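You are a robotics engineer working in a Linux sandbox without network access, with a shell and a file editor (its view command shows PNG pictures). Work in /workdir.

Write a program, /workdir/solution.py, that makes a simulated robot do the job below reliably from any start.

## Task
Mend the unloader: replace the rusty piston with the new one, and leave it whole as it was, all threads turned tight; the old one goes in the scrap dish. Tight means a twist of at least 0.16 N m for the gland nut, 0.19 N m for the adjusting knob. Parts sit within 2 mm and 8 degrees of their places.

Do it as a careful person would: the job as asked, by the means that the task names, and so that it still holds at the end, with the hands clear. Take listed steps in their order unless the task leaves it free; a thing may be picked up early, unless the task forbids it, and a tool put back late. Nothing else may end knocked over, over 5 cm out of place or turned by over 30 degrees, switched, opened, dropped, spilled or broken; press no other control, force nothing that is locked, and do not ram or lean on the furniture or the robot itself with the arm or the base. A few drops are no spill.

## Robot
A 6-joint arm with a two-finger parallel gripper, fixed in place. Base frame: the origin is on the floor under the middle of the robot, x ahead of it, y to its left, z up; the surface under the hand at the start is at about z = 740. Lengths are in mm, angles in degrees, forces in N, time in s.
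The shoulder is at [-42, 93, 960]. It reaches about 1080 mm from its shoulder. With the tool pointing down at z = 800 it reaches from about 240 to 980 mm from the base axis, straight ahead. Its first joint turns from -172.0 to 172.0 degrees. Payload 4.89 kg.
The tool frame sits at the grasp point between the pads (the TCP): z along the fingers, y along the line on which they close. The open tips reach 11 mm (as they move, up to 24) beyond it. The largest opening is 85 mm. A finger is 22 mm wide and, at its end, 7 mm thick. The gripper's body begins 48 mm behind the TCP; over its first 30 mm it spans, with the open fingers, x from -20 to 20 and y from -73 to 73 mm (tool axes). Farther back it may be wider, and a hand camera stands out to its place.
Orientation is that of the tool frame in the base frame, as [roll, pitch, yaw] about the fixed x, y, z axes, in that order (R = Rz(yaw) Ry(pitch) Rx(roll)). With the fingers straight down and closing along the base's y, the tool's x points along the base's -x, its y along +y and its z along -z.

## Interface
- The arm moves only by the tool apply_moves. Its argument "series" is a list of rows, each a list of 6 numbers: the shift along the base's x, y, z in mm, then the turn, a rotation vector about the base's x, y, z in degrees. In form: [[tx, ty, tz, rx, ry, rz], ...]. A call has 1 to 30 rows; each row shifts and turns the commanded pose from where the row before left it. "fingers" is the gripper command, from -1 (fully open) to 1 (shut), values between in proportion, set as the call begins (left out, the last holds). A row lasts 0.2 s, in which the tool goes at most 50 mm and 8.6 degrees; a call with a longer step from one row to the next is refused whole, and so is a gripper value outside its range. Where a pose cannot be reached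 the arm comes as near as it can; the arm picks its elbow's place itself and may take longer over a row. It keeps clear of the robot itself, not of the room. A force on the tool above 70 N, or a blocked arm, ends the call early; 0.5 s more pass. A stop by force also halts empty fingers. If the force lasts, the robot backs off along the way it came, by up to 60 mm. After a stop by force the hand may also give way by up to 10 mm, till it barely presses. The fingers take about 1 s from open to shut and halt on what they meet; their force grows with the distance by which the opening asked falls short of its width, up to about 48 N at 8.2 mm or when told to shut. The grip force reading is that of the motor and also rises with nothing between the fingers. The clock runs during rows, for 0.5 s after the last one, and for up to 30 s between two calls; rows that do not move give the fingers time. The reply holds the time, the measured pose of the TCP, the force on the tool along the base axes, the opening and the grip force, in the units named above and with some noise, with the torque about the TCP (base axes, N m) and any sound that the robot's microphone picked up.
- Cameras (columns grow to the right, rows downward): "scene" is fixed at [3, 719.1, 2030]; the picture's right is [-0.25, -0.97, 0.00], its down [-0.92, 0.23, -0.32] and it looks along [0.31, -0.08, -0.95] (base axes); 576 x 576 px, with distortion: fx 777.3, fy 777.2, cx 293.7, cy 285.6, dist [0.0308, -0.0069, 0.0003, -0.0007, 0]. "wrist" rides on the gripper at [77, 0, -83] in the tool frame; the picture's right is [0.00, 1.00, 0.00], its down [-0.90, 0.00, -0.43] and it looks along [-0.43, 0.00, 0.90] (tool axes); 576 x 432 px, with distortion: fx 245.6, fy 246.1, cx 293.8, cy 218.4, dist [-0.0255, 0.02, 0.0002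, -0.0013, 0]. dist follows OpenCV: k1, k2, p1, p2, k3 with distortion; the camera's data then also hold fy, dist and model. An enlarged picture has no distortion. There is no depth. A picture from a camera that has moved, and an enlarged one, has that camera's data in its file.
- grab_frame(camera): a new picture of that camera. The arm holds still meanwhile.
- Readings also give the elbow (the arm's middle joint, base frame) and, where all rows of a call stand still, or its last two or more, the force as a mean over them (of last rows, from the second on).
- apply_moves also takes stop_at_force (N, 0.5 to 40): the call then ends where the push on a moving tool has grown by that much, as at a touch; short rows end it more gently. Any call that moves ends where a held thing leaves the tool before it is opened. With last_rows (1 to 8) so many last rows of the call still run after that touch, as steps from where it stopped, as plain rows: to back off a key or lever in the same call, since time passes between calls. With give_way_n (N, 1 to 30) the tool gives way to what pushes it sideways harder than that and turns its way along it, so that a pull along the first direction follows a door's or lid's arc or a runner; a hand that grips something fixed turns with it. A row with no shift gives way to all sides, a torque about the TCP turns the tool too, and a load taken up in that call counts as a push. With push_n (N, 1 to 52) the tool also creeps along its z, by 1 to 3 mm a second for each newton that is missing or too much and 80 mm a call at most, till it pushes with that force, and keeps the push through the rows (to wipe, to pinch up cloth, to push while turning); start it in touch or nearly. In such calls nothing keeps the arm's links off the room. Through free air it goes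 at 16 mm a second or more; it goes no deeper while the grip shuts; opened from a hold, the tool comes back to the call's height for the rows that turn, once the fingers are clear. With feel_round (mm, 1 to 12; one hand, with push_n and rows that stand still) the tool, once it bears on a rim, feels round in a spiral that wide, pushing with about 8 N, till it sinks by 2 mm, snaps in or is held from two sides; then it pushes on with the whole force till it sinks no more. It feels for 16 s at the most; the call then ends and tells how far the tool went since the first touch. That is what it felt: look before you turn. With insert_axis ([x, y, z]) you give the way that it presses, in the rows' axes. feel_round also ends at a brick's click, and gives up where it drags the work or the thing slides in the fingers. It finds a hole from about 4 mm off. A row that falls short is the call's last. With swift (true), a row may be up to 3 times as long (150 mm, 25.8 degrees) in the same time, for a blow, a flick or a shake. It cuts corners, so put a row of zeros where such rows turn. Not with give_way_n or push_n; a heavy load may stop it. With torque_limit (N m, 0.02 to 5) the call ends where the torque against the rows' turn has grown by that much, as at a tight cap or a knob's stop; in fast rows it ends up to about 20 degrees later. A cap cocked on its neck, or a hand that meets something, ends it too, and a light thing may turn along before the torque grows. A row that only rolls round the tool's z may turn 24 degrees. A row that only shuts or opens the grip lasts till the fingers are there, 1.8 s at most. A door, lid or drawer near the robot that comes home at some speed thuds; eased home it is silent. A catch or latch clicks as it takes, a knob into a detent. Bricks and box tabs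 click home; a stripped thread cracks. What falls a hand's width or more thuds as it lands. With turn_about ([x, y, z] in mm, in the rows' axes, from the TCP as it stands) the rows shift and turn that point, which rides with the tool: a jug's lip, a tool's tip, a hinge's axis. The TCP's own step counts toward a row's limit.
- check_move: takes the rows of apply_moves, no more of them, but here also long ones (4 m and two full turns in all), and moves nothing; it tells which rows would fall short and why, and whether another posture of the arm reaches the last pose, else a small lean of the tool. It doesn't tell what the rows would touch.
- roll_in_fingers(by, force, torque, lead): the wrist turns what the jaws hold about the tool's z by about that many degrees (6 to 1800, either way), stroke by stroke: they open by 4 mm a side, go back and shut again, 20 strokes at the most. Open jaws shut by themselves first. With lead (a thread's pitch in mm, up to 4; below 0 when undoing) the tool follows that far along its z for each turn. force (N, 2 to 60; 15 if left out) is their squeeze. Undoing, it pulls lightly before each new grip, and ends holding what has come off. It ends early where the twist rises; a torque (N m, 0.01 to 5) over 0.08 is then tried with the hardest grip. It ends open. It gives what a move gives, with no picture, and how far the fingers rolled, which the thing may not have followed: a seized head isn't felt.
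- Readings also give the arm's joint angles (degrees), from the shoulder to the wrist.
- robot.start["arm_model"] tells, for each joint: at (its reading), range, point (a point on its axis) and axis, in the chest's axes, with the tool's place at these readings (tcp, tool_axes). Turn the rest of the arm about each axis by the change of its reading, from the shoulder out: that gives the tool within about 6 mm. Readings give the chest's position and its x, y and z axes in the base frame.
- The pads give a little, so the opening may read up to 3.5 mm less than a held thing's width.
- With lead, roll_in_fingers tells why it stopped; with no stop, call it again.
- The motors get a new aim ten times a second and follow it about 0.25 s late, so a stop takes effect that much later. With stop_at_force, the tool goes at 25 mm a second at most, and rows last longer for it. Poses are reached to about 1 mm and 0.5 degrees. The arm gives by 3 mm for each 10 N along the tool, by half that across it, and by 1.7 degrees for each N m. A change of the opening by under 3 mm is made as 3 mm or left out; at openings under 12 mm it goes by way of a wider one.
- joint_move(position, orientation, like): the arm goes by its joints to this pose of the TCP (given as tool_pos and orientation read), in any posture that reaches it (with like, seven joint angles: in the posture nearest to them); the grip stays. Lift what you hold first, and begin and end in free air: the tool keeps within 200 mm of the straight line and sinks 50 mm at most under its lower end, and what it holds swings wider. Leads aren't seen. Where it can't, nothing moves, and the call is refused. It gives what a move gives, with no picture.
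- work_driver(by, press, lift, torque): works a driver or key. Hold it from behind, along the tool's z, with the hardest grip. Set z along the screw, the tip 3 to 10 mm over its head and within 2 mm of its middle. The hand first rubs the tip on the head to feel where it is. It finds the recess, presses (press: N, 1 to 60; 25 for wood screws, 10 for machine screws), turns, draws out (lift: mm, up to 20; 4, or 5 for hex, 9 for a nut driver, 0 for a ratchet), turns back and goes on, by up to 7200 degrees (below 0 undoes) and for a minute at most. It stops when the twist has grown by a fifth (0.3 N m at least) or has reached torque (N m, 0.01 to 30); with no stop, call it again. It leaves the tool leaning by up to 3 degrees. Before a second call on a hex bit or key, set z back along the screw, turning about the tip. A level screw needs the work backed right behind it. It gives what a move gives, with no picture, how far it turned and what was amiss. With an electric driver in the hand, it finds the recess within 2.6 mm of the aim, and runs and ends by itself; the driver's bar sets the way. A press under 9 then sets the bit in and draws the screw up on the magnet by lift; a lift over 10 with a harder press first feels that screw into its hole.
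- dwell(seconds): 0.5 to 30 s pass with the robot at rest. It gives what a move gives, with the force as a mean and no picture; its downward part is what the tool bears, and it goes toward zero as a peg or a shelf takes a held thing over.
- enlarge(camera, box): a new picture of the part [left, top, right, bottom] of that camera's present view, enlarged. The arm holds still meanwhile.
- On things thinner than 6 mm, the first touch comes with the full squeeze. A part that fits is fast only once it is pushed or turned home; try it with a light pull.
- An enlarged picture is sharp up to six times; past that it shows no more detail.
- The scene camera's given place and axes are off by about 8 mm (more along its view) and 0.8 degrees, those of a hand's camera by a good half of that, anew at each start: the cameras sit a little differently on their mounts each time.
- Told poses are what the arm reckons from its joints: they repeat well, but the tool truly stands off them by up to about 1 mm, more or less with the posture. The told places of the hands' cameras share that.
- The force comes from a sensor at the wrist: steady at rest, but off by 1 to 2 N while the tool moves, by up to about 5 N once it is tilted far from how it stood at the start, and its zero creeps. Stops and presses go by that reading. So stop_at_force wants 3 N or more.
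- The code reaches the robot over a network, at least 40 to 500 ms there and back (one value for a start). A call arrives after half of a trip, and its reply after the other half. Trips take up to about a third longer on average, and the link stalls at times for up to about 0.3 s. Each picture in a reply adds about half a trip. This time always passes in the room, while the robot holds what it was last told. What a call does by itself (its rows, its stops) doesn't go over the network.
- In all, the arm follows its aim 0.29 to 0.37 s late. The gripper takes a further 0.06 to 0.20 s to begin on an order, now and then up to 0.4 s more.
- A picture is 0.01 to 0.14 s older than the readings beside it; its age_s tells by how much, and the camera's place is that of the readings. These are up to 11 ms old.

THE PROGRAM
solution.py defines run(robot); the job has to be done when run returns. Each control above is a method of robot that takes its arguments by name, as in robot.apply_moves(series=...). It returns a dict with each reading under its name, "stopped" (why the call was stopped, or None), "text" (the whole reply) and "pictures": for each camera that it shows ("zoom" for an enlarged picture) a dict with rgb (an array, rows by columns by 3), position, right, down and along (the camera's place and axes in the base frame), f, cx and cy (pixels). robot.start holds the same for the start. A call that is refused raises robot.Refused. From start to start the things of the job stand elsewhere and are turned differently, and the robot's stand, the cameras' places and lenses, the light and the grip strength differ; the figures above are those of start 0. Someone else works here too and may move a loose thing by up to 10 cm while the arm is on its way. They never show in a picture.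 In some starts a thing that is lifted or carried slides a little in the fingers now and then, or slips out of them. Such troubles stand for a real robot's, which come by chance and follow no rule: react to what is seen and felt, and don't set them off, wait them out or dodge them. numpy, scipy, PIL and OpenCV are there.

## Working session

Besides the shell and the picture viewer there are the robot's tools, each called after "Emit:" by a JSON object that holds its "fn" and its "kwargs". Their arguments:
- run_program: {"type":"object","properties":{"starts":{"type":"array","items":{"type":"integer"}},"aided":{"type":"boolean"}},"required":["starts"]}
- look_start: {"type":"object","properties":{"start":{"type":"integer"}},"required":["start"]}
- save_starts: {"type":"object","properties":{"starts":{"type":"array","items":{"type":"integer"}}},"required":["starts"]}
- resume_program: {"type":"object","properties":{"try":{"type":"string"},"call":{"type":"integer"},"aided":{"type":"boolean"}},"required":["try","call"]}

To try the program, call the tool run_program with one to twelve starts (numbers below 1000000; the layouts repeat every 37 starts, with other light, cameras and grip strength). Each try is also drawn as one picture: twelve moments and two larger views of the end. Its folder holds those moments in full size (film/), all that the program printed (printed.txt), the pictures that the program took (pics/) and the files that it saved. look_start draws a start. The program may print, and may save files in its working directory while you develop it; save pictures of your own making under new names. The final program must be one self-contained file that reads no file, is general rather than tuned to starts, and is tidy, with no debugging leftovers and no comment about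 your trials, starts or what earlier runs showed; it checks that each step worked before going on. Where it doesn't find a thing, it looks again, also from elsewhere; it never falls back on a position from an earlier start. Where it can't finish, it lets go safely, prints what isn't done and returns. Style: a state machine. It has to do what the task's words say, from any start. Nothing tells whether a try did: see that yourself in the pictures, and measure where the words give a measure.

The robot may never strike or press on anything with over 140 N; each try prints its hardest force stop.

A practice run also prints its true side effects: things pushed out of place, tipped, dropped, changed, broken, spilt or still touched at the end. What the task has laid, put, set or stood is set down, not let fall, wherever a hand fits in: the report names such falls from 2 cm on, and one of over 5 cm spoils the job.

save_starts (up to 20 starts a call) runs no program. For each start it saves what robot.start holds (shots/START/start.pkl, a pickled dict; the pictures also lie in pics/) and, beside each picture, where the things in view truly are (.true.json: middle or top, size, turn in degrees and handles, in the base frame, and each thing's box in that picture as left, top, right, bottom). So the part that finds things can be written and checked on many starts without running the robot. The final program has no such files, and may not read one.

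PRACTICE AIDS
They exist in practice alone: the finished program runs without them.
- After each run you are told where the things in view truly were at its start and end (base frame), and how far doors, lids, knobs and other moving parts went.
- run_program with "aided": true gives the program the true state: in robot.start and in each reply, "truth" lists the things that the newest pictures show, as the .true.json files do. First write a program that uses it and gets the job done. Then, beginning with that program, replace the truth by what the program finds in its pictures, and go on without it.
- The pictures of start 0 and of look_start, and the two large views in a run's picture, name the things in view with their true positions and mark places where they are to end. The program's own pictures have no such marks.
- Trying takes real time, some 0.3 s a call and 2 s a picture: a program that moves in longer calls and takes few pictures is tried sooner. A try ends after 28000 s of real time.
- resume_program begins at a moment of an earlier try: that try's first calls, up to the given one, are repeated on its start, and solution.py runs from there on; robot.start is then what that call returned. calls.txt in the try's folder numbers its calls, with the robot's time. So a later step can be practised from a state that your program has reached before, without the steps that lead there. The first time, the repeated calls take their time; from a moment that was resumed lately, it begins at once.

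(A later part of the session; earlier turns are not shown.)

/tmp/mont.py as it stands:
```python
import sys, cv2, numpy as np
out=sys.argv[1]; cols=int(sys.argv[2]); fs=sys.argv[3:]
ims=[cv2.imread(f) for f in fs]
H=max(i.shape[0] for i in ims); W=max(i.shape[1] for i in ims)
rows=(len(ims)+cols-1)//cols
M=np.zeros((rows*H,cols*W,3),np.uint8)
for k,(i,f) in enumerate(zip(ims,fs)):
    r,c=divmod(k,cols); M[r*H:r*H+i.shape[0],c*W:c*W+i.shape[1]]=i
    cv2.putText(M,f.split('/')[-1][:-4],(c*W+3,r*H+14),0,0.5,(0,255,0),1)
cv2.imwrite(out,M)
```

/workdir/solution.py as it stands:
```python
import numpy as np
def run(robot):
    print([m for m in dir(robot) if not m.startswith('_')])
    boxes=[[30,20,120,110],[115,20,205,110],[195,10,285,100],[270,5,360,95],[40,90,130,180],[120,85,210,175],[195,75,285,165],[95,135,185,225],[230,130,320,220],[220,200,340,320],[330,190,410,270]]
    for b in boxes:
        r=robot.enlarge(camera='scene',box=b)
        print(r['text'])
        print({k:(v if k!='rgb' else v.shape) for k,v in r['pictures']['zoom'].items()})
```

View /tmp/a.png

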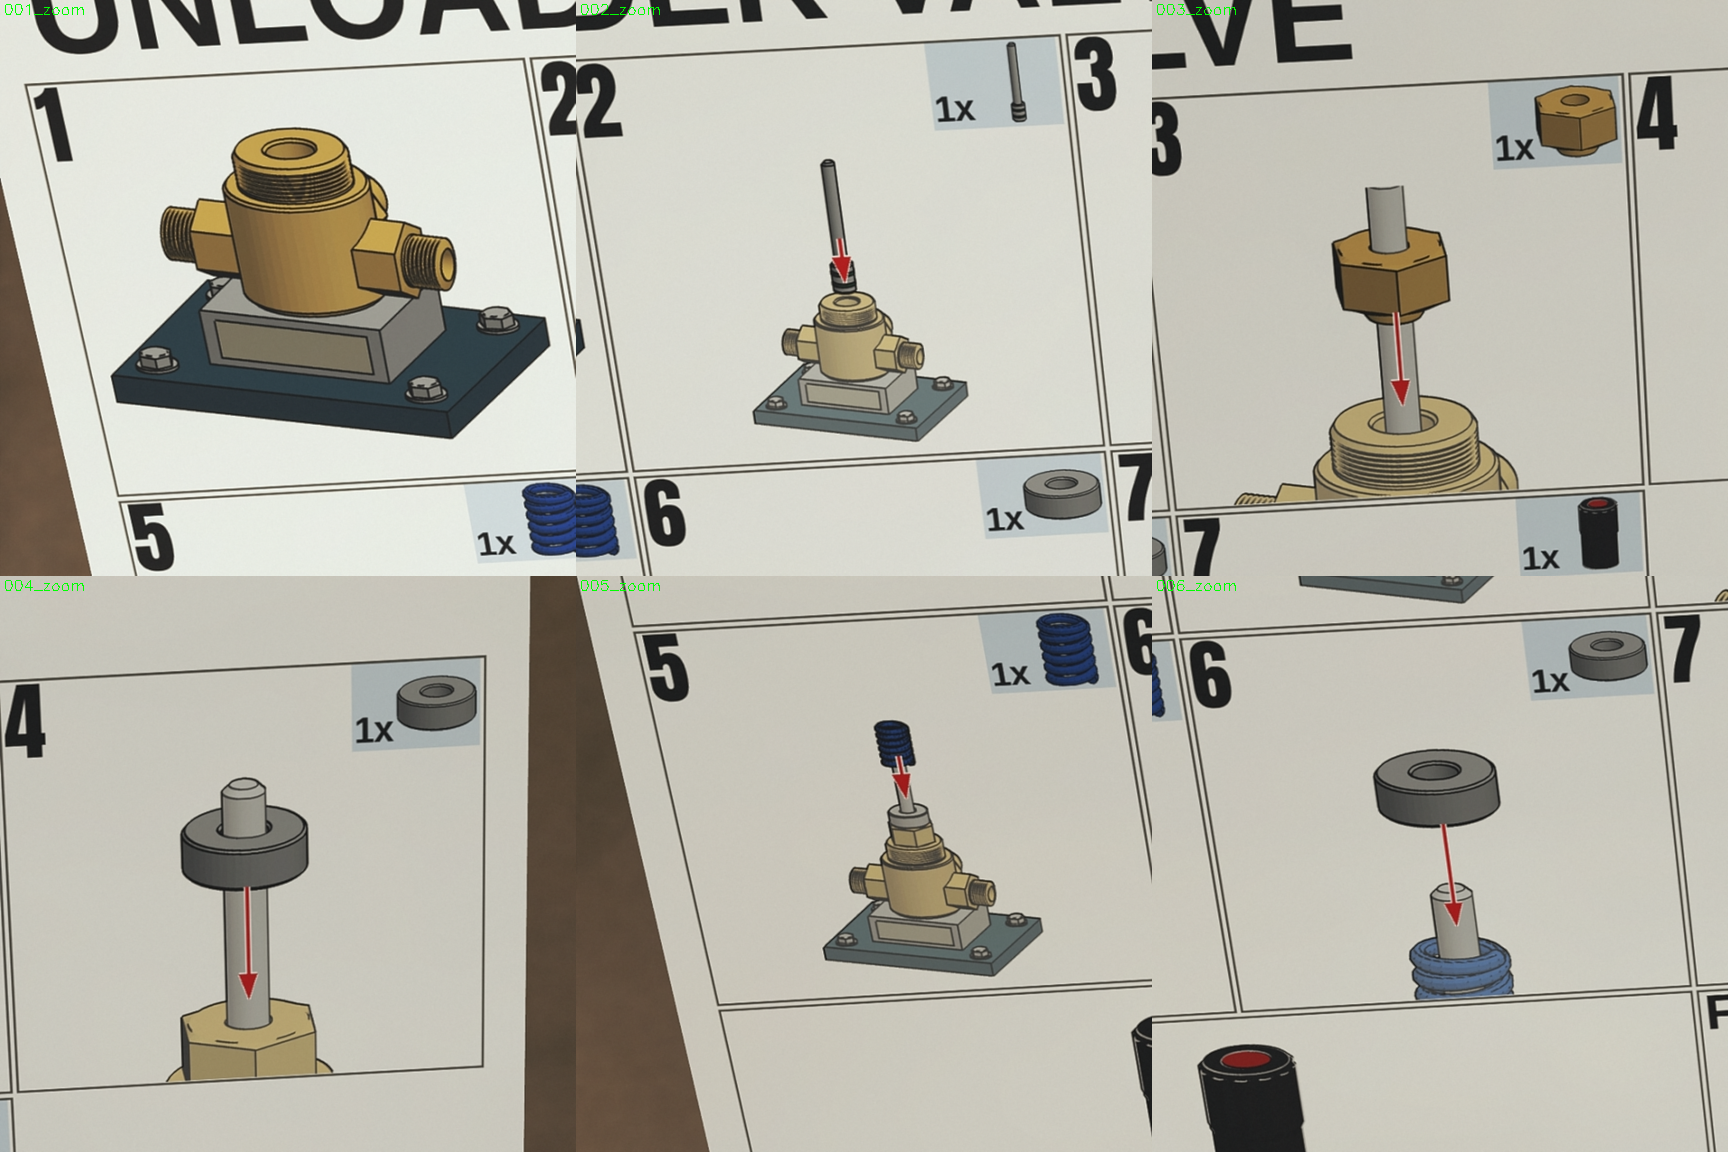

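View /tmp/b.png

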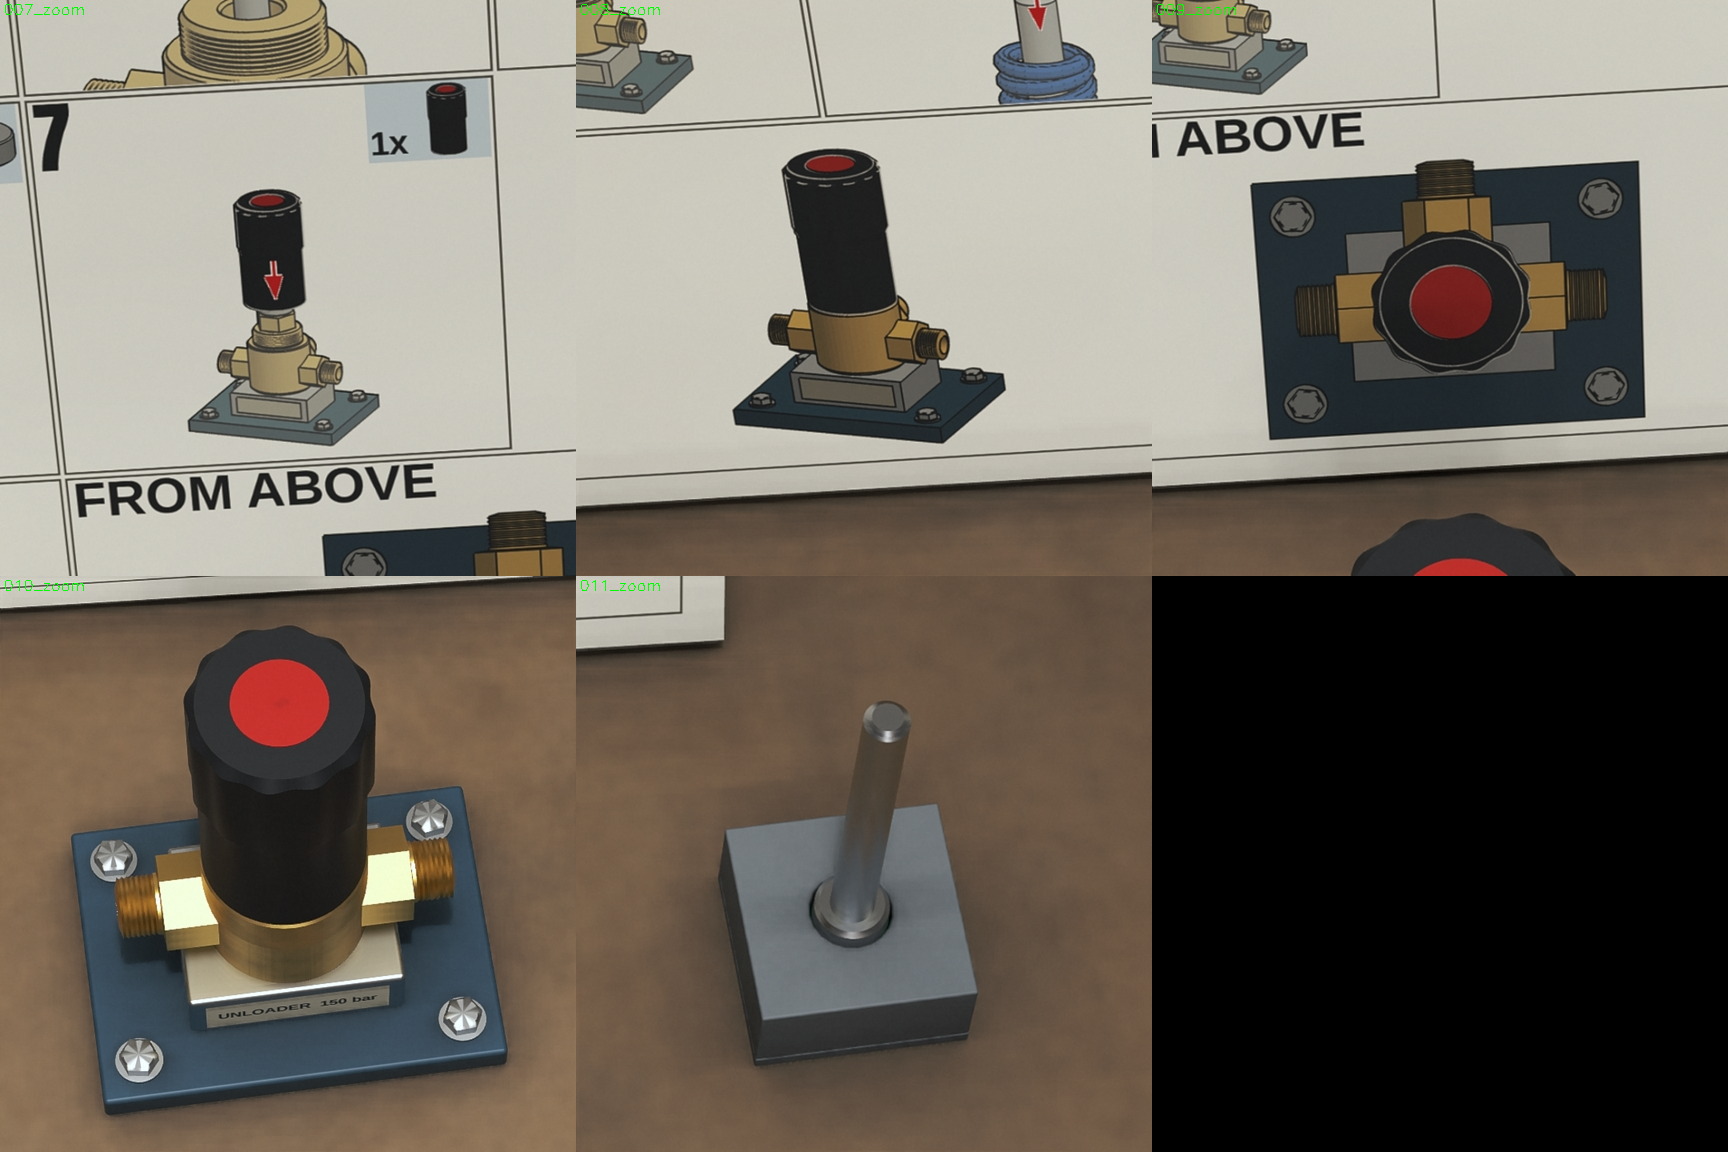

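```bash
mkdir -p /workdir/dev; cd /workdir; cat > dev/lib0.py <<'EOF'
import numpy as np, math
from scipy.spatial.transform import Rotation as Rot
np.set_printoptions(precision=2, suppress=True)
def down(yaw):
    return Rot.from_euler('xyz',[180,0,yaw],degrees=True)
class H:
    def __init__(s,robot):
        s.robot=robot; s.r=robot.start; s.truth={}
        s.take(robot.start,'start')
    def take(s,r,tag=''):
        if 'tool_pos' in r:
            s.r=r
            print(f"[{tag}] t={r['time']} p={r['tool_pos']} o={r['orientation']} F={r['contact_force']} T={r['torque']} w={r['gripper_width']} g={r['gripper_force']} stop={r['stopped']} pics={list(r.get('pictures',{}))}")
            ex=[l for l in r['text'].split('\n') if not l.startswith(('time','tool_pos','orientation','contact_force','torque:','gripper_','joint','elbow','chest'))]
            if ex: print('     ',' | '.join(ex)[:400])
        t=r.get('truth')
        if t:
            for th in (t['things'] if isinstance(t,dict) else t): s.truth[th['name']]=th
        return r
    def show(s,r):
        t=r.get('truth')
        for th in (t['things'] if isinstance(t,dict) else t or []):
            if any(k in th['name'] for k in ('piston','knob','spring','nut','washer','seat','scrap')) : print('   T',{k:v for k,v in th.items() if k!='box'})
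    @property
    def p(s): return np.array(s.r['tool_pos'])
    @property
    def R(s): return Rot.from_euler('xyz',s.r['orientation'],degrees=True)
    def call(s,name,**k):
        return s.take(getattr(s.robot,name)(**k),name)
    def go(s,p,R=None,step=45,rstep=8,hold=1,**k):
        d=np.array(p,float)-s.p
        w=np.zeros(3) if R is None else (R*s.R.inv()).as_rotvec(degrees=True)
        n=max(1,math.ceil(np.linalg.norm(d)/step),math.ceil(np.linalg.norm(w)/rstep))
        rows=[list(np.r_[d,w]/n)]*n+[[0]*6]*hold
        while rows:
            r=s.call('apply_moves',series=rows[:30],**k); rows=rows[30:]
            if r['stopped']: break
        return r
    def grip(s,w,n=1):
        return s.call('apply_moves',series=[[0]*6]*n,fingers=float(np.clip(1-2*w/85,-1,1)))
    def pic(s,c='wrist'):
        r=s.take(s.robot.grab_frame(camera=c),'pic'); s.show(r); return r
    def zoom(s,box,c='wrist'):
        r=s.take(s.robot.enlarge(camera=c,box=box),'zoom'); return r
EOF
cat dev/lib0.py > solution.py; cat >> solution.py <<'EOF'
def run(robot):
    h=H(robot)
    print(type(robot.start['truth']))
    k=h.truth['adjusting knob']; c=np.array(k['centre']); yaw=k['yaw']-90
    h.go([c[0],c[1],1000],down(yaw))
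    h.go([c[0],c[1],960],down(yaw))
    h.pic()
    h.go([c[0],c[1],920],down(yaw))
    h.pic()
    h.zoom([200,170,390,360])
    h.go([c[0],c[1],882],down(yaw))
    h.pic()
    h.grip(45); h.call('dwell',seconds=0.5)
    h.pic()
    h.grip(60)
    h.call('roll_in_fingers',by=-1800,force=30,lead=-1.5,torque=1.0)
    h.pic(); h.pic('scene')
EOF
```

```text
(no output)
```

Emit:
{"fn": "run_program", "kwargs": {"starts": [0], "aided": true}}

```text
start 0: the program ran to its end; ended at 89 s after 15 calls; force stops 0; side effects: none; picture: runs/003_start0/film.png
truly, at the start (base frame, mm): new piston middle [495.0, 595.0, 790.0], turned -90.0 degrees; adjusting knob middle [455.0, 730.0, 853.0], turned -90.0 degrees; scrap top [304.0, 699.0, 744.0], turned 103.0 degrees; swivel castor middle [389.0, 386.0, 790.0], turned -90.0 degrees; green nozzle middle [341.0, 389.0, 757.0], turned -90.0 degrees; yellow nozzle middle [341.0, 343.0, 757.0], turned -90.0 degrees; height spacer middle [389.0, 343.0, 764.0], turned -90.0 degrees; quick coupler middle [389.0, 297.0, 775.0], turned -90.0 degrees; jet strainer middle [341.0, 297.0, 756.0], turned -90.0 degrees; quick coupler middle [389.0, 251.0, 775.0], turned -90.0 degrees; jet strainer middle [341.0, 251.0, 756.0], turned -90.0 degrees; scrap dish middle [304.0, 699.0, 752.0], turned 103.0 degrees
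truly, at the end (base frame, mm): new piston middle [495.0, 595.0, 790.0], turned -90.0 degrees; adjusting knob middle [455.0, 730.0, 857.0], turned 110.0 degrees; scrap top [304.0, 699.0, 744.0], turned 103.0 degrees; scrap dish middle [304.0, 699.0, 752.0], turned 103.0 degrees; valve leaflet middle [703.0, 672.0, 873.0], turned -72.0 degrees; swivel castor middle [389.0, 386.0, 790.0], turned -90.0 degrees; green nozzle middle [341.0, 389.0, 757.0], turned -90.0 degrees; nozzle pack middle [485.0, 1095.0, 749.0], turned 0.0 degrees; grease tin middle [375.0, 1095.0, 749.0], turned -90.0 degrees; height spacer middle [389.0, 343.0, 764.0], turned -90.0 degrees; yellow nozzle middle [341.0, 343.0, 757.0], turned -90.0 degrees
4.0, 84.0], 'yaw': 103.0}
   T {'name': 'scrap dish', 'centre': [304.0, 699.0, 752.0], 'size': [140.0, 90.0, 25.0], 'yaw': 103.0, 'tilt': 0, 'foot_top_z': [740.0, 765.0]}
[apply_moves] t=10.6 p=[455.5, 730.2, 882.5] o=[180.0, 0.0, 179.6] F=[-0.4, 0.0, 2.7] T=[0.01, -0.06, 0.0] w=50.4 g=27.3 stop=None pics=[]
      mean force: [-0.33, 0.17, 1.38]
[dwell] t=11.9 p=[455.5, 730.2, 882.5] o=[180.0, 0.0, 179.6] F=[-0.3, 0.2, 2.8] T=[-0.02, -0.04, 0.0] w=50.4 g=27.7 stop=None pics=[]
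      mean force: [-0.34, 0.15, 2.76]
   T {'name': 'new piston', 'centre': [495.0, 595.0, 790.0], 'size': [15.0, 15.0, 95.0], 'yaw': -90.0, 'tilt': 0, 'foot_top_z': [743.0, 838.0]}
   T {'name': 'adjusting knob', 'centre': [455.0, 730.0, 853.0], 'size': [51.0, 51.0, 86.0], 'yaw': -90.0, 'tilt': 0, 'foot_top_z': [810.0, 896.0]}
   T {'name': 'scrap', 'top': [304.0, 699.0, 744.0], 'size': [134.0, 84.0], 'yaw': 103.0}
   T {'name': 'scrap dish', 'centre': [304.0, 699.0, 752.0], 'size': [140.0, 90.0, 25.0], 'yaw': 103.0, 'tilt': 0, 'foot_top_z': [740.0, 765.0]}
[apply_moves] t=13.6 p=[455.4, 730.1, 881.9] o=[180.0, 0.0, 179.6] F=[-0.4, 0.5, 0.3] T=[-0.08, -0.05, 0.03] w=59.6 g=0.0 stop=None pics=[]
      mean force: [-0.32, 0.28, 0.91]
[roll_in_fingers] t=88.2 p=[454.3, 730.1, 886.8] o=[179.8, 0.2, 19.6] F=[-0.5, 0.2, -0.3] T=[-0.02, -0.07, 0.01] w=74.3 g=0.0 stop=None pics=[]
      mean force: [-0.32, 0.19, -0.18] | fingers rolled: -920.0 | strokes: 6
   T {'name': 'new piston', 'centre': [495.0, 595.0, 790.0], 'size': [15.0, 15.0, 95.0], 'yaw': -90.0, 'tilt': 0, 'foot_top_z': [743.0, 838.0]}
   T {'name': 'adjusting knob', 'centre': [455.0, 730.0, 857.0], 'size': [51.0, 51.0, 86.0], 'yaw': 110.0, 'tilt': 0, 'foot_top_z': [814.0, 900.0]}
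   T {'name': 'scrap', 'top': [304.0, 699.0, 744.0], 'size': [134.0, 84.0], 'yaw': 103.0}
   T {'name': 'scrap dish', 'centre': [304.0, 699.0, 752.0], 'size': [140.0, 90.0, 25.0], 'yaw': 103.0, 'tilt': 0, 'foot_top_z': [740.0, 765.0]}
   T {'name': 'new piston', 'centre': [495.0, 595.0, 790.0], 'size': [15.0, 15.0, 95.0], 'yaw': -90.0, 'tilt': 0, 'foot_top_z': [743.0, 838.0]}
   T {'name': 'adjusting knob', 'centre': [455.0, 730.0, 857.0], 'size': [51.0, 51.0, 86.0], 'yaw': 110.0, 'tilt': 0, 'foot_top_z': [814.0, 900.0]}
   T {'name': 'scrap', 'top': [304.0, 699.0, 744.0], 'size': [134.0, 84.0], 'yaw': 103.0}
   T {'name': 'scrap dish', 'centre': [304.0, 699.0, 752.0], 'size': [140.0, 90.0, 25.0], 'yaw': 103.0, 'tilt': 0, 'foot_top_z': [740.0, 765.0]}
```

```bash
cd /workdir; grep -v "   T " runs/003_start0/printed.txt; ls runs/003_start0/pics; python3 /tmp/mont.py /tmp/a.png 3 $(ls runs/003_start0/pics/*.png | tail -7 | head -6)
```

```text
[start] t=0.0 p=[306.6, 469.0, 1099.7] o=[-180.0, 0.0, -179.9] F=[0.0, 0.0, 0.0] T=[0.0, 0.0, 0.0] w=85.1 g=0.0 stop=None pics=['scene', 'wrist']
<class 'list'>
[apply_moves] t=2.6 p=[454.4, 730.0, 1000.0] o=[-179.9, 0.0, -179.9] F=[0.0, -0.4, 0.2] T=[0.07, -0.01, 0.0] w=85.1 g=0.1 stop=None pics=[]
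[apply_moves] t=3.9 p=[455.5, 729.7, 959.9] o=[-180.0, 0.0, -179.9] F=[-0.1, -0.4, 0.1] T=[0.06, -0.01, 0.03] w=85.1 g=0.0 stop=None pics=[]
[apply_moves] t=5.7 p=[454.5, 730.0, 920.1] o=[-180.0, 0.0, -179.9] F=[0.0, -0.4, 0.1] T=[0.05, 0.01, 0.02] w=85.1 g=0.0 stop=None pics=[]
[apply_moves] t=7.9 p=[455.5, 730.1, 882.2] o=[180.0, 0.0, 179.6] F=[0.1, -0.2, 0.1] T=[0.03, 0.0, 0.01] w=85.1 g=0.2 stop=None pics=[]
[apply_moves] t=10.6 p=[455.5, 730.2, 882.5] o=[180.0, 0.0, 179.6] F=[-0.4, 0.0, 2.7] T=[0.01, -0.06, 0.0] w=50.4 g=27.3 stop=None pics=[]
      mean force: [-0.33, 0.17, 1.38]
[dwell] t=11.9 p=[455.5, 730.2, 882.5] o=[180.0, 0.0, 179.6] F=[-0.3, 0.2, 2.8] T=[-0.02, -0.04, 0.0] w=50.4 g=27.7 stop=None pics=[]
      mean force: [-0.34, 0.15, 2.76]
[apply_moves] t=13.6 p=[455.4, 730.1, 881.9] o=[180.0, 0.0, 179.6] F=[-0.4, 0.5, 0.3] T=[-0.08, -0.05, 0.03] w=59.6 g=0.0 stop=None pics=[]
      mean force: [-0.32, 0.28, 0.91]
[roll_in_fingers] t=88.2 p=[454.3, 730.1, 886.8] o=[179.8, 0.2, 19.6] F=[-0.5, 0.2, -0.3] T=[-0.02, -0.07, 0.01] w=74.3 g=0.0 stop=None pics=[]
      mean force: [-0.32, 0.19, -0.18] | fingers rolled: -920.0 | strokes: 6
000_scene.json
000_scene.png
000_wrist.json
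000_wrist.png
003_wrist.json
003_wrist.png
006_wrist.json
006_wrist.png
007_zoom.json
007_zoom.png
009_wrist.json
009_wrist.png
013_wrist.json
013_wrist.png
017_wrist.json
017_wrist.png
018_scene.json
018_scene.png
```

View /tmp/a.png

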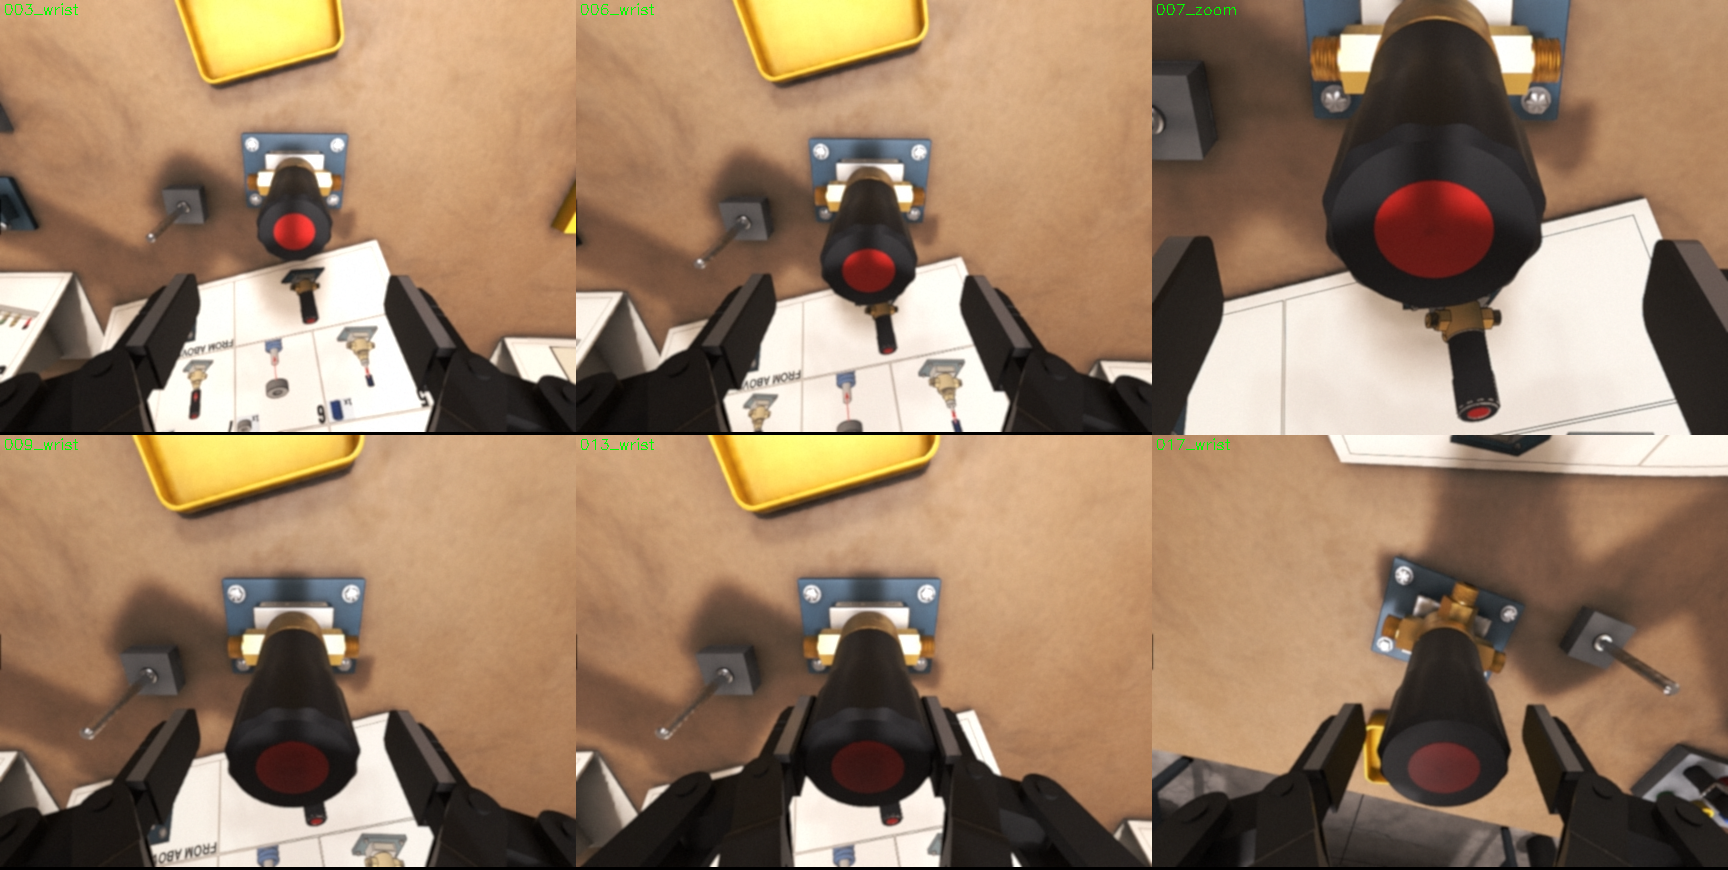

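View /workdir/runs/003_start0/film.png

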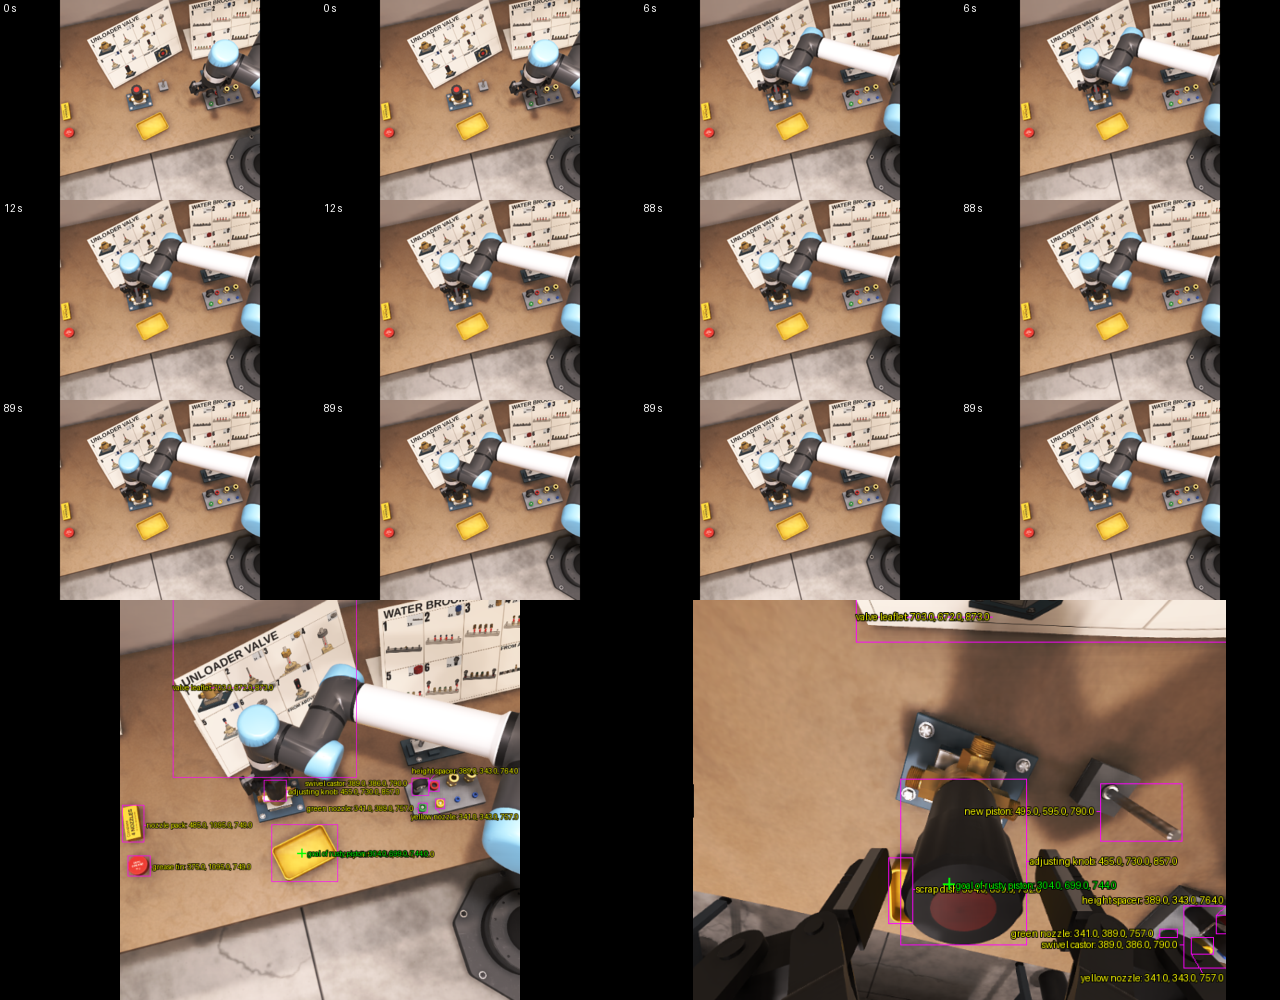

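```bash
cd /workdir; cat dev/lib0.py > solution.py; cat >> solution.py <<'EOF'
def run(robot):
    h=H(robot)
    for i in range(3):
        r=h.call('roll_in_fingers',by=-720,force=30,lead=-1.5,torque=1.0)
        print(r['text'], r.keys())
        h.pic()
        if r['gripper_force']>5: break
    h.call('apply_moves',series=[[0,0,5,0,0,0]]*18+[[0]*6]*3,stop_at_force=15)
    h.pic(); h.pic('scene')
    h.zoom([200,100,390,290])
EOF
```

```text
(no output)
```

Emit:
{"fn": "resume_program", "kwargs": {"try": "003_start0", "call": 15, "aided": true}}

```text
start 0: the program ran to its end; ended at 313 s after 10 calls; force stops 0; side effects: none; picture: runs/004_start0/film.png
truly, at the start (base frame, mm): new piston middle [495.0, 595.0, 790.0], turned -90.0 degrees; adjusting knob middle [455.0, 730.0, 853.0], turned -90.0 degrees; scrap top [304.0, 699.0, 744.0], turned 103.0 degrees; swivel castor middle [389.0, 386.0, 790.0], turned -90.0 degrees; green nozzle middle [341.0, 389.0, 757.0], turned -90.0 degrees; yellow nozzle middle [341.0, 343.0, 757.0], turned -90.0 degrees; height spacer middle [389.0, 343.0, 764.0], turned -90.0 degrees; quick coupler middle [389.0, 297.0, 775.0], turned -90.0 degrees; jet strainer middle [341.0, 297.0, 756.0], turned -90.0 degrees; quick coupler middle [389.0, 251.0, 775.0], turned -90.0 degrees; jet strainer middle [341.0, 251.0, 756.0], turned -90.0 degrees; scrap dish middle [304.0, 699.0, 752.0], turned 103.0 degrees
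truly, at the end (base frame, mm): new piston middle [495.0, 595.0, 790.0], turned -90.0 degrees; adjusting knob middle [455.0, 730.0, 859.0], turned -103.0 degrees; scrap top [304.0, 699.0, 744.0], turned 103.0 degrees; scrap dish middle [304.0, 699.0, 752.0], turned 103.0 degrees; valve leaflet middle [703.0, 672.0, 873.0], turned -72.0 degrees; swivel castor middle [389.0, 386.0, 790.0], turned -90.0 degrees; green nozzle middle [341.0, 389.0, 757.0], turned -90.0 degrees; nozzle pack middle [485.0, 1095.0, 749.0], turned 0.0 degrees; grease tin middle [375.0, 1095.0, 749.0], turned -90.0 degrees
rce: [-0.11, 0.05, 0.39] | fingers rolled: -518.0 | strokes: 8
time: 306.4
tool_pos: [454.2, 730.0, 897.2]
orientation: [-179.6, 0.5, -74.9]
contact_force: [0.0, 0.0, 0.3]
mean force: [-0.11, 0.05, 0.39]
torque: [0.0, 0.01, 0.03]
gripper_width: 74.3
gripper_force: 0.1
joint angles: [52.3, 51.7, 0.0, 50.9, 103.2, 89.9, -52.8]
elbow: [258.0, 268.2, 1224.1]
chest position: [-0.2, -0.0, 960.0]
chest axes: [[1.0, 0.0, 0.0], [0.0, 1.0, 0.0], [0.0, 0.0, 1.0]]
fingers rolled: -518.0
strokes: 8 dict_keys(['stopped', 'text', 'time', 'tool_pos', 'orientation', 'contact_force', 'mean force', 'torque', 'gripper_width', 'gripper_force', 'joint angles', 'elbow', 'chest position', 'chest axes', 'fingers rolled', 'strokes', 'truth', 'pictures'])
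   T {'name': 'new piston', 'centre': [495.0, 595.0, 790.0], 'size': [15.0, 15.0, 95.0], 'yaw': -90.0, 'tilt': 0, 'foot_top_z': [743.0, 838.0]}
   T {'name': 'adjusting knob', 'centre': [455.0, 730.0, 859.0], 'size': [51.0, 51.0, 86.0], 'yaw': -103.0, 'tilt': 0, 'foot_top_z': [816.0, 902.0]}
   T {'name': 'scrap', 'top': [304.0, 699.0, 744.0], 'size': [134.0, 84.0], 'yaw': 103.0}
   T {'name': 'scrap dish', 'centre': [304.0, 699.0, 752.0], 'size': [140.0, 90.0, 25.0], 'yaw': 103.0, 'tilt': 0, 'foot_top_z': [740.0, 765.0]}
[apply_moves] t=311.9 p=[453.8, 730.0, 986.9] o=[-179.6, 0.4, -74.9] F=[0.0, 0.3, 0.1] T=[-0.05, 0.0, 0.03] w=74.3 g=0.1 stop=None pics=[]
      mean force: [-0.09, 0.12, 0.05]
   T {'name': 'new piston', 'centre': [495.0, 595.0, 790.0], 'size': [15.0, 15.0, 95.0], 'yaw': -90.0, 'tilt': 0, 'foot_top_z': [743.0, 838.0]}
   T {'name': 'adjusting knob', 'centre': [455.0, 730.0, 859.0], 'size': [51.0, 51.0, 86.0], 'yaw': -103.0, 'tilt': 0, 'foot_top_z': [816.0, 902.0]}
   T {'name': 'scrap', 'top': [304.0, 699.0, 744.0], 'size': [134.0, 84.0], 'yaw': 103.0}
   T {'name': 'scrap dish', 'centre': [304.0, 699.0, 752.0], 'size': [140.0, 90.0, 25.0], 'yaw': 103.0, 'tilt': 0, 'foot_top_z': [740.0, 765.0]}
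   T {'name': 'new piston', 'centre': [495.0, 595.0, 790.0], 'size': [15.0, 15.0, 95.0], 'yaw': -90.0, 'tilt': 0, 'foot_top_z': [743.0, 838.0]}
   T {'name': 'adjusting knob', 'centre': [455.0, 730.0, 859.0], 'size': [51.0, 51.0, 86.0], 'yaw': -103.0, 'tilt': 0, 'foot_top_z': [816.0, 902.0]}
   T {'name': 'scrap', 'top': [304.0, 699.0, 744.0], 'size': [134.0, 84.0], 'yaw': 103.0}
   T {'name': 'scrap dish', 'centre': [304.0, 699.0, 752.0], 'size': [140.0, 90.0, 25.0], 'yaw': 103.0, 'tilt': 0, 'foot_top_z': [740.0, 765.0]}
```

```bash
cd /workdir; grep -E "^\[|rolled|knob" runs/004_start0/printed.txt | cut -c1-220
```

```text
[start] t=88.9 p=[454.3, 730.2, 886.9] o=[179.8, 0.2, 19.6] F=[-0.3, 0.0, -0.2] T=[-0.01, -0.02, 0.01] w=74.3 g=0.1 stop=None pics=['scene']
[roll_in_fingers] t=157.6 p=[454.6, 729.9, 891.1] o=[-179.8, -0.7, 19.6] F=[-0.3, -0.1, 0.2] T=[0.03, -0.03, 0.01] w=74.3 g=0.0 stop=None pics=[]
      mean force: [-0.3, 0.05, 0.11] | fingers rolled: -720.0 | strokes: 5
fingers rolled: -720.0
strokes: 5 dict_keys(['stopped', 'text', 'time', 'tool_pos', 'orientation', 'contact_force', 'mean force', 'torque', 'gripper_width', 'gripper_force', 'joint angles', 'elbow', 'chest position', 'chest axes', 'fingers rol
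   T {'name': 'adjusting knob', 'centre': [455.0, 730.0, 859.0], 'size': [51.0, 51.0, 86.0], 'yaw': 111.0, 'tilt': 0, 'foot_top_z': [816.0, 902.0]}
[roll_in_fingers] t=231.4 p=[454.0, 729.7, 894.6] o=[-179.5, 0.4, -79.1] F=[-0.3, 0.2, 0.1] T=[-0.03, -0.03, 0.02] w=74.8 g=0.1 stop=None pics=[]
      mean force: [-0.31, 0.32, 0.02] | fingers rolled: -436.0 | strokes: 7
fingers rolled: -436.0
strokes: 7 dict_keys(['stopped', 'text', 'time', 'tool_pos', 'orientation', 'contact_force', 'mean force', 'torque', 'gripper_width', 'gripper_force', 'joint angles', 'elbow', 'chest position', 'chest axes', 'fingers rol
   T {'name': 'adjusting knob', 'centre': [455.0, 730.0, 859.0], 'size': [51.0, 51.0, 86.0], 'yaw': 121.0, 'tilt': 0, 'foot_top_z': [816.0, 902.0]}
[roll_in_fingers] t=306.4 p=[454.2, 730.0, 897.2] o=[-179.6, 0.5, -74.9] F=[0.0, 0.0, 0.3] T=[0.0, 0.01, 0.03] w=74.3 g=0.1 stop=None pics=[]
      mean force: [-0.11, 0.05, 0.39] | fingers rolled: -518.0 | strokes: 8
fingers rolled: -518.0
strokes: 8 dict_keys(['stopped', 'text', 'time', 'tool_pos', 'orientation', 'contact_force', 'mean force', 'torque', 'gripper_width', 'gripper_force', 'joint angles', 'elbow', 'chest position', 'chest axes', 'fingers rol
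   T {'name': 'adjusting knob', 'centre': [455.0, 730.0, 859.0], 'size': [51.0, 51.0, 86.0], 'yaw': -103.0, 'tilt': 0, 'foot_top_z': [816.0, 902.0]}
[apply_moves] t=311.9 p=[453.8, 730.0, 986.9] o=[-179.6, 0.4, -74.9] F=[0.0, 0.3, 0.1] T=[-0.05, 0.0, 0.03] w=74.3 g=0.1 stop=None pics=[]
   T {'name': 'adjusting knob', 'centre': [455.0, 730.0, 859.0], 'size': [51.0, 51.0, 86.0], 'yaw': -103.0, 'tilt': 0, 'foot_top_z': [816.0, 902.0]}
   T {'name': 'adjusting knob', 'centre': [455.0, 730.0, 859.0], 'size': [51.0, 51.0, 86.0], 'yaw': -103.0, 'tilt': 0, 'foot_top_z': [816.0, 902.0]}
```

```bash
cd /workdir; cat runs/004_start0/calls.txt | tail -12; cat dev/lib0.py > solution.py; cat >> solution.py <<'EOF'
def run(robot):
    h=H(robot)
    h.go([455,730,930],down(180))
    h.go([455,730,888],down(180))
    h.grip(44,2)
    h.call('dwell',seconds=0.5)
    for i in range(4):
        h.call('apply_moves',series=[[0,0,1,0,0,0]]+[[0]*6]*2)
    h.pic()
    r=h.call('apply_moves',series=[[0,0,5,0,0,0]]*18+[[0]*6]*3,stop_at_force=10)
    if r['stopped']: return
    h.pic()
    h.go([400,860,985],down(180))
    h.pic('scene')
    h.go([400,860,825],down(180))
    h.call('apply_moves',series=[[0,0,-1,0,0,0]]*20,stop_at_force=4)
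    h.call('dwell',seconds=0.5)
    h.call('dwell',seconds=0.5)
    h.grip(85,2)
    h.call('apply_moves',series=[[0,0,40,0,0,0]]*3+[[0]*6]*3)
    h.pic()
    h.go([455,730,930],down(180))
    h.pic()
    h.zoom([220,120,370,270])
    h.go([455,730,900],down(180))
    h.pic()
    h.zoom([220,150,370,300])
    h.go([455,730,930],down(180))
    h.go([400,730,930],down(180))
    h.go([370,730,870],Rot.from_euler('y',-25,degrees=True)*down(180))
    h.pic()
    h.zoom([200,100,390,290])
EOF
```

```text
14 88.5 s grab_frame
15 88.9 s grab_frame
16 157.6 s roll_in_fingers
17 157.8 s grab_frame
18 231.4 s roll_in_fingers
19 231.7 s grab_frame
20 306.4 s roll_in_fingers
21 306.7 s grab_frame
22 311.9 s apply_moves
23 312.2 s grab_frame
24 312.6 s grab_frame
25 313.0 s enlarge
```

Emit:
{"fn": "resume_program", "kwargs": {"try": "004_start0", "call": 25, "aided": true}}

```text
start 0: the program ran to its end; ended at 360 s after 31 calls; force stops 0; side effects: none; picture: runs/005_start0/film.png
truly, at the start (base frame, mm): new piston middle [495.0, 595.0, 790.0], turned -90.0 degrees; adjusting knob middle [455.0, 730.0, 853.0], turned -90.0 degrees; scrap top [304.0, 699.0, 744.0], turned 103.0 degrees; swivel castor middle [389.0, 386.0, 790.0], turned -90.0 degrees; green nozzle middle [341.0, 389.0, 757.0], turned -90.0 degrees; yellow nozzle middle [341.0, 343.0, 757.0], turned -90.0 degrees; height spacer middle [389.0, 343.0, 764.0], turned -90.0 degrees; quick coupler middle [389.0, 297.0, 775.0], turned -90.0 degrees; jet strainer middle [341.0, 297.0, 756.0], turned -90.0 degrees; quick coupler middle [389.0, 251.0, 775.0], turned -90.0 degrees; jet strainer middle [341.0, 251.0, 756.0], turned -90.0 degrees; scrap dish middle [304.0, 699.0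, 752.0], turned 103.0 degrees
truly, at the end (base frame, mm): new piston middle [495.0, 595.0, 790.0], turned -90.0 degrees; spring washer middle [455.0, 730.0, 841.0], turned -90.0 degrees; valve spring middle [455.0, 730.0, 860.0], turned -90.0 degrees; spring washer middle [455.0, 730.0, 880.0], turned -90.0 degrees; gland nut middle [455.0, 730.0, 827.0], turned -90.0 degrees; adjusting knob middle [401.0, 856.0, 783.0], turned -103.0 degrees; rusty piston middle [455.0, 730.0, 842.0], turned -90.0 degrees; scrap top [304.0, 699.0, 744.0], turned 103.0 degrees; scrap dish middle [304.0, 699.0, 752.0], turned 103.0 degrees; valve leaflet middle [703.0, 672.0, 873.0], turned -72.0 degrees; green nozzle middle [341.0, 389.0, 757.0], turned -90.0 degrees; grease tin middle [375.0, 1095.0, 749.0], turned -90.0 degrees; nozzle pack middle [485.0, 1095.0, 749.0], turned 0.0 degrees; yellow nozzle middle [341.0, 343.0, 757.0], turned -90.0 degrees
truly, parts that move: service kit box right lid wing turns from 90 (shut) to 0 (open) degrees: 0 at the start, 0 to 0 on the way, 0 at the end
]}
   T {'name': 'spring washer', 'centre': [455.0, 730.0, 880.0], 'size': [26.0, 26.0, 9.0], 'yaw': -90.0, 'tilt': 0, 'foot_top_z': [875.0, 884.0]}
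   T {'name': 'gland nut', 'centre': [455.0, 730.0, 827.0], 'size': [27.0, 31.0, 19.0], 'yaw': -90.0, 'tilt': 0, 'foot_top_z': [817.0, 836.0]}
   T {'name': 'adjusting knob', 'centre': [401.0, 856.0, 783.0], 'size': [51.0, 51.0, 86.0], 'yaw': -103.0, 'tilt': 0, 'foot_top_z': [740.0, 826.0]}
   T {'name': 'rusty piston', 'centre': [455.0, 730.0, 842.0], 'size': [15.0, 15.0, 95.0], 'yaw': -90.0, 'tilt': 0, 'foot_top_z': [795.0, 890.0]}
   T {'name': 'scrap', 'top': [304.0, 699.0, 744.0], 'size': [134.0, 84.0], 'yaw': 103.0}
   T {'name': 'scrap dish', 'centre': [304.0, 699.0, 752.0], 'size': [140.0, 90.0, 25.0], 'yaw': 103.0, 'tilt': 0, 'foot_top_z': [740.0, 765.0]}
[apply_moves] t=355.7 p=[454.9, 730.0, 930.3] o=[180.0, 0.5, -179.7] F=[0.1, 0.3, 0.2] T=[-0.04, 0.02, 0.02] w=85.1 g=0.0 stop=None pics=[]
[apply_moves] t=357.2 p=[400.4, 730.0, 930.2] o=[179.8, 0.0, -179.7] F=[0.2, 0.3, 0.1] T=[-0.02, 0.03, 0.01] w=85.1 g=0.1 stop=None pics=[]
[apply_moves] t=359.1 p=[370.1, 730.6, 869.5] o=[-180.0, 24.7, 179.9] F=[-0.6, -0.4, 0.5] T=[0.06, -0.06, 0.03] w=85.1 g=0.1 stop=None pics=[]
   T {'name': 'new piston', 'centre': [495.0, 595.0, 790.0], 'size': [15.0, 15.0, 95.0], 'yaw': -90.0, 'tilt': 0, 'foot_top_z': [743.0, 838.0]}
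   T {'name': 'spring washer', 'centre': [455.0, 730.0, 841.0], 'size': [26.0, 26.0, 9.0], 'yaw': -90.0, 'tilt': 0, 'foot_top_z': [836.0, 845.0]}
   T {'name': 'valve spring', 'centre': [455.0, 730.0, 860.0], 'size': [22.0, 22.0, 30.0], 'yaw': -90.0, 'tilt': 0, 'foot_top_z': [845.0, 875.0]}
   T {'name': 'spring washer', 'centre': [455.0, 730.0, 880.0], 'size': [26.0, 26.0, 9.0], 'yaw': -90.0, 'tilt': 0, 'foot_top_z': [875.0, 884.0]}
   T {'name': 'gland nut', 'centre': [455.0, 730.0, 827.0], 'size': [27.0, 31.0, 19.0], 'yaw': -90.0, 'tilt': 0, 'foot_top_z': [817.0, 836.0]}
   T {'name': 'adjusting knob', 'centre': [401.0, 856.0, 783.0], 'size': [51.0, 51.0, 86.0], 'yaw': -103.0, 'tilt': 0, 'foot_top_z': [740.0, 826.0]}
   T {'name': 'rusty piston', 'centre': [455.0, 730.0, 842.0], 'size': [15.0, 15.0, 95.0], 'yaw': -90.0, 'tilt': 0, 'foot_top_z': [795.0, 890.0]}
   T {'name': 'scrap', 'top': [304.0, 699.0, 744.0], 'size': [134.0, 84.0], 'yaw': 103.0}
   T {'name': 'scrap dish', 'centre': [304.0, 699.0, 752.0], 'size': [140.0, 90.0, 25.0], 'yaw': 103.0, 'tilt': 0, 'foot_top_z': [740.0, 765.0]}
```

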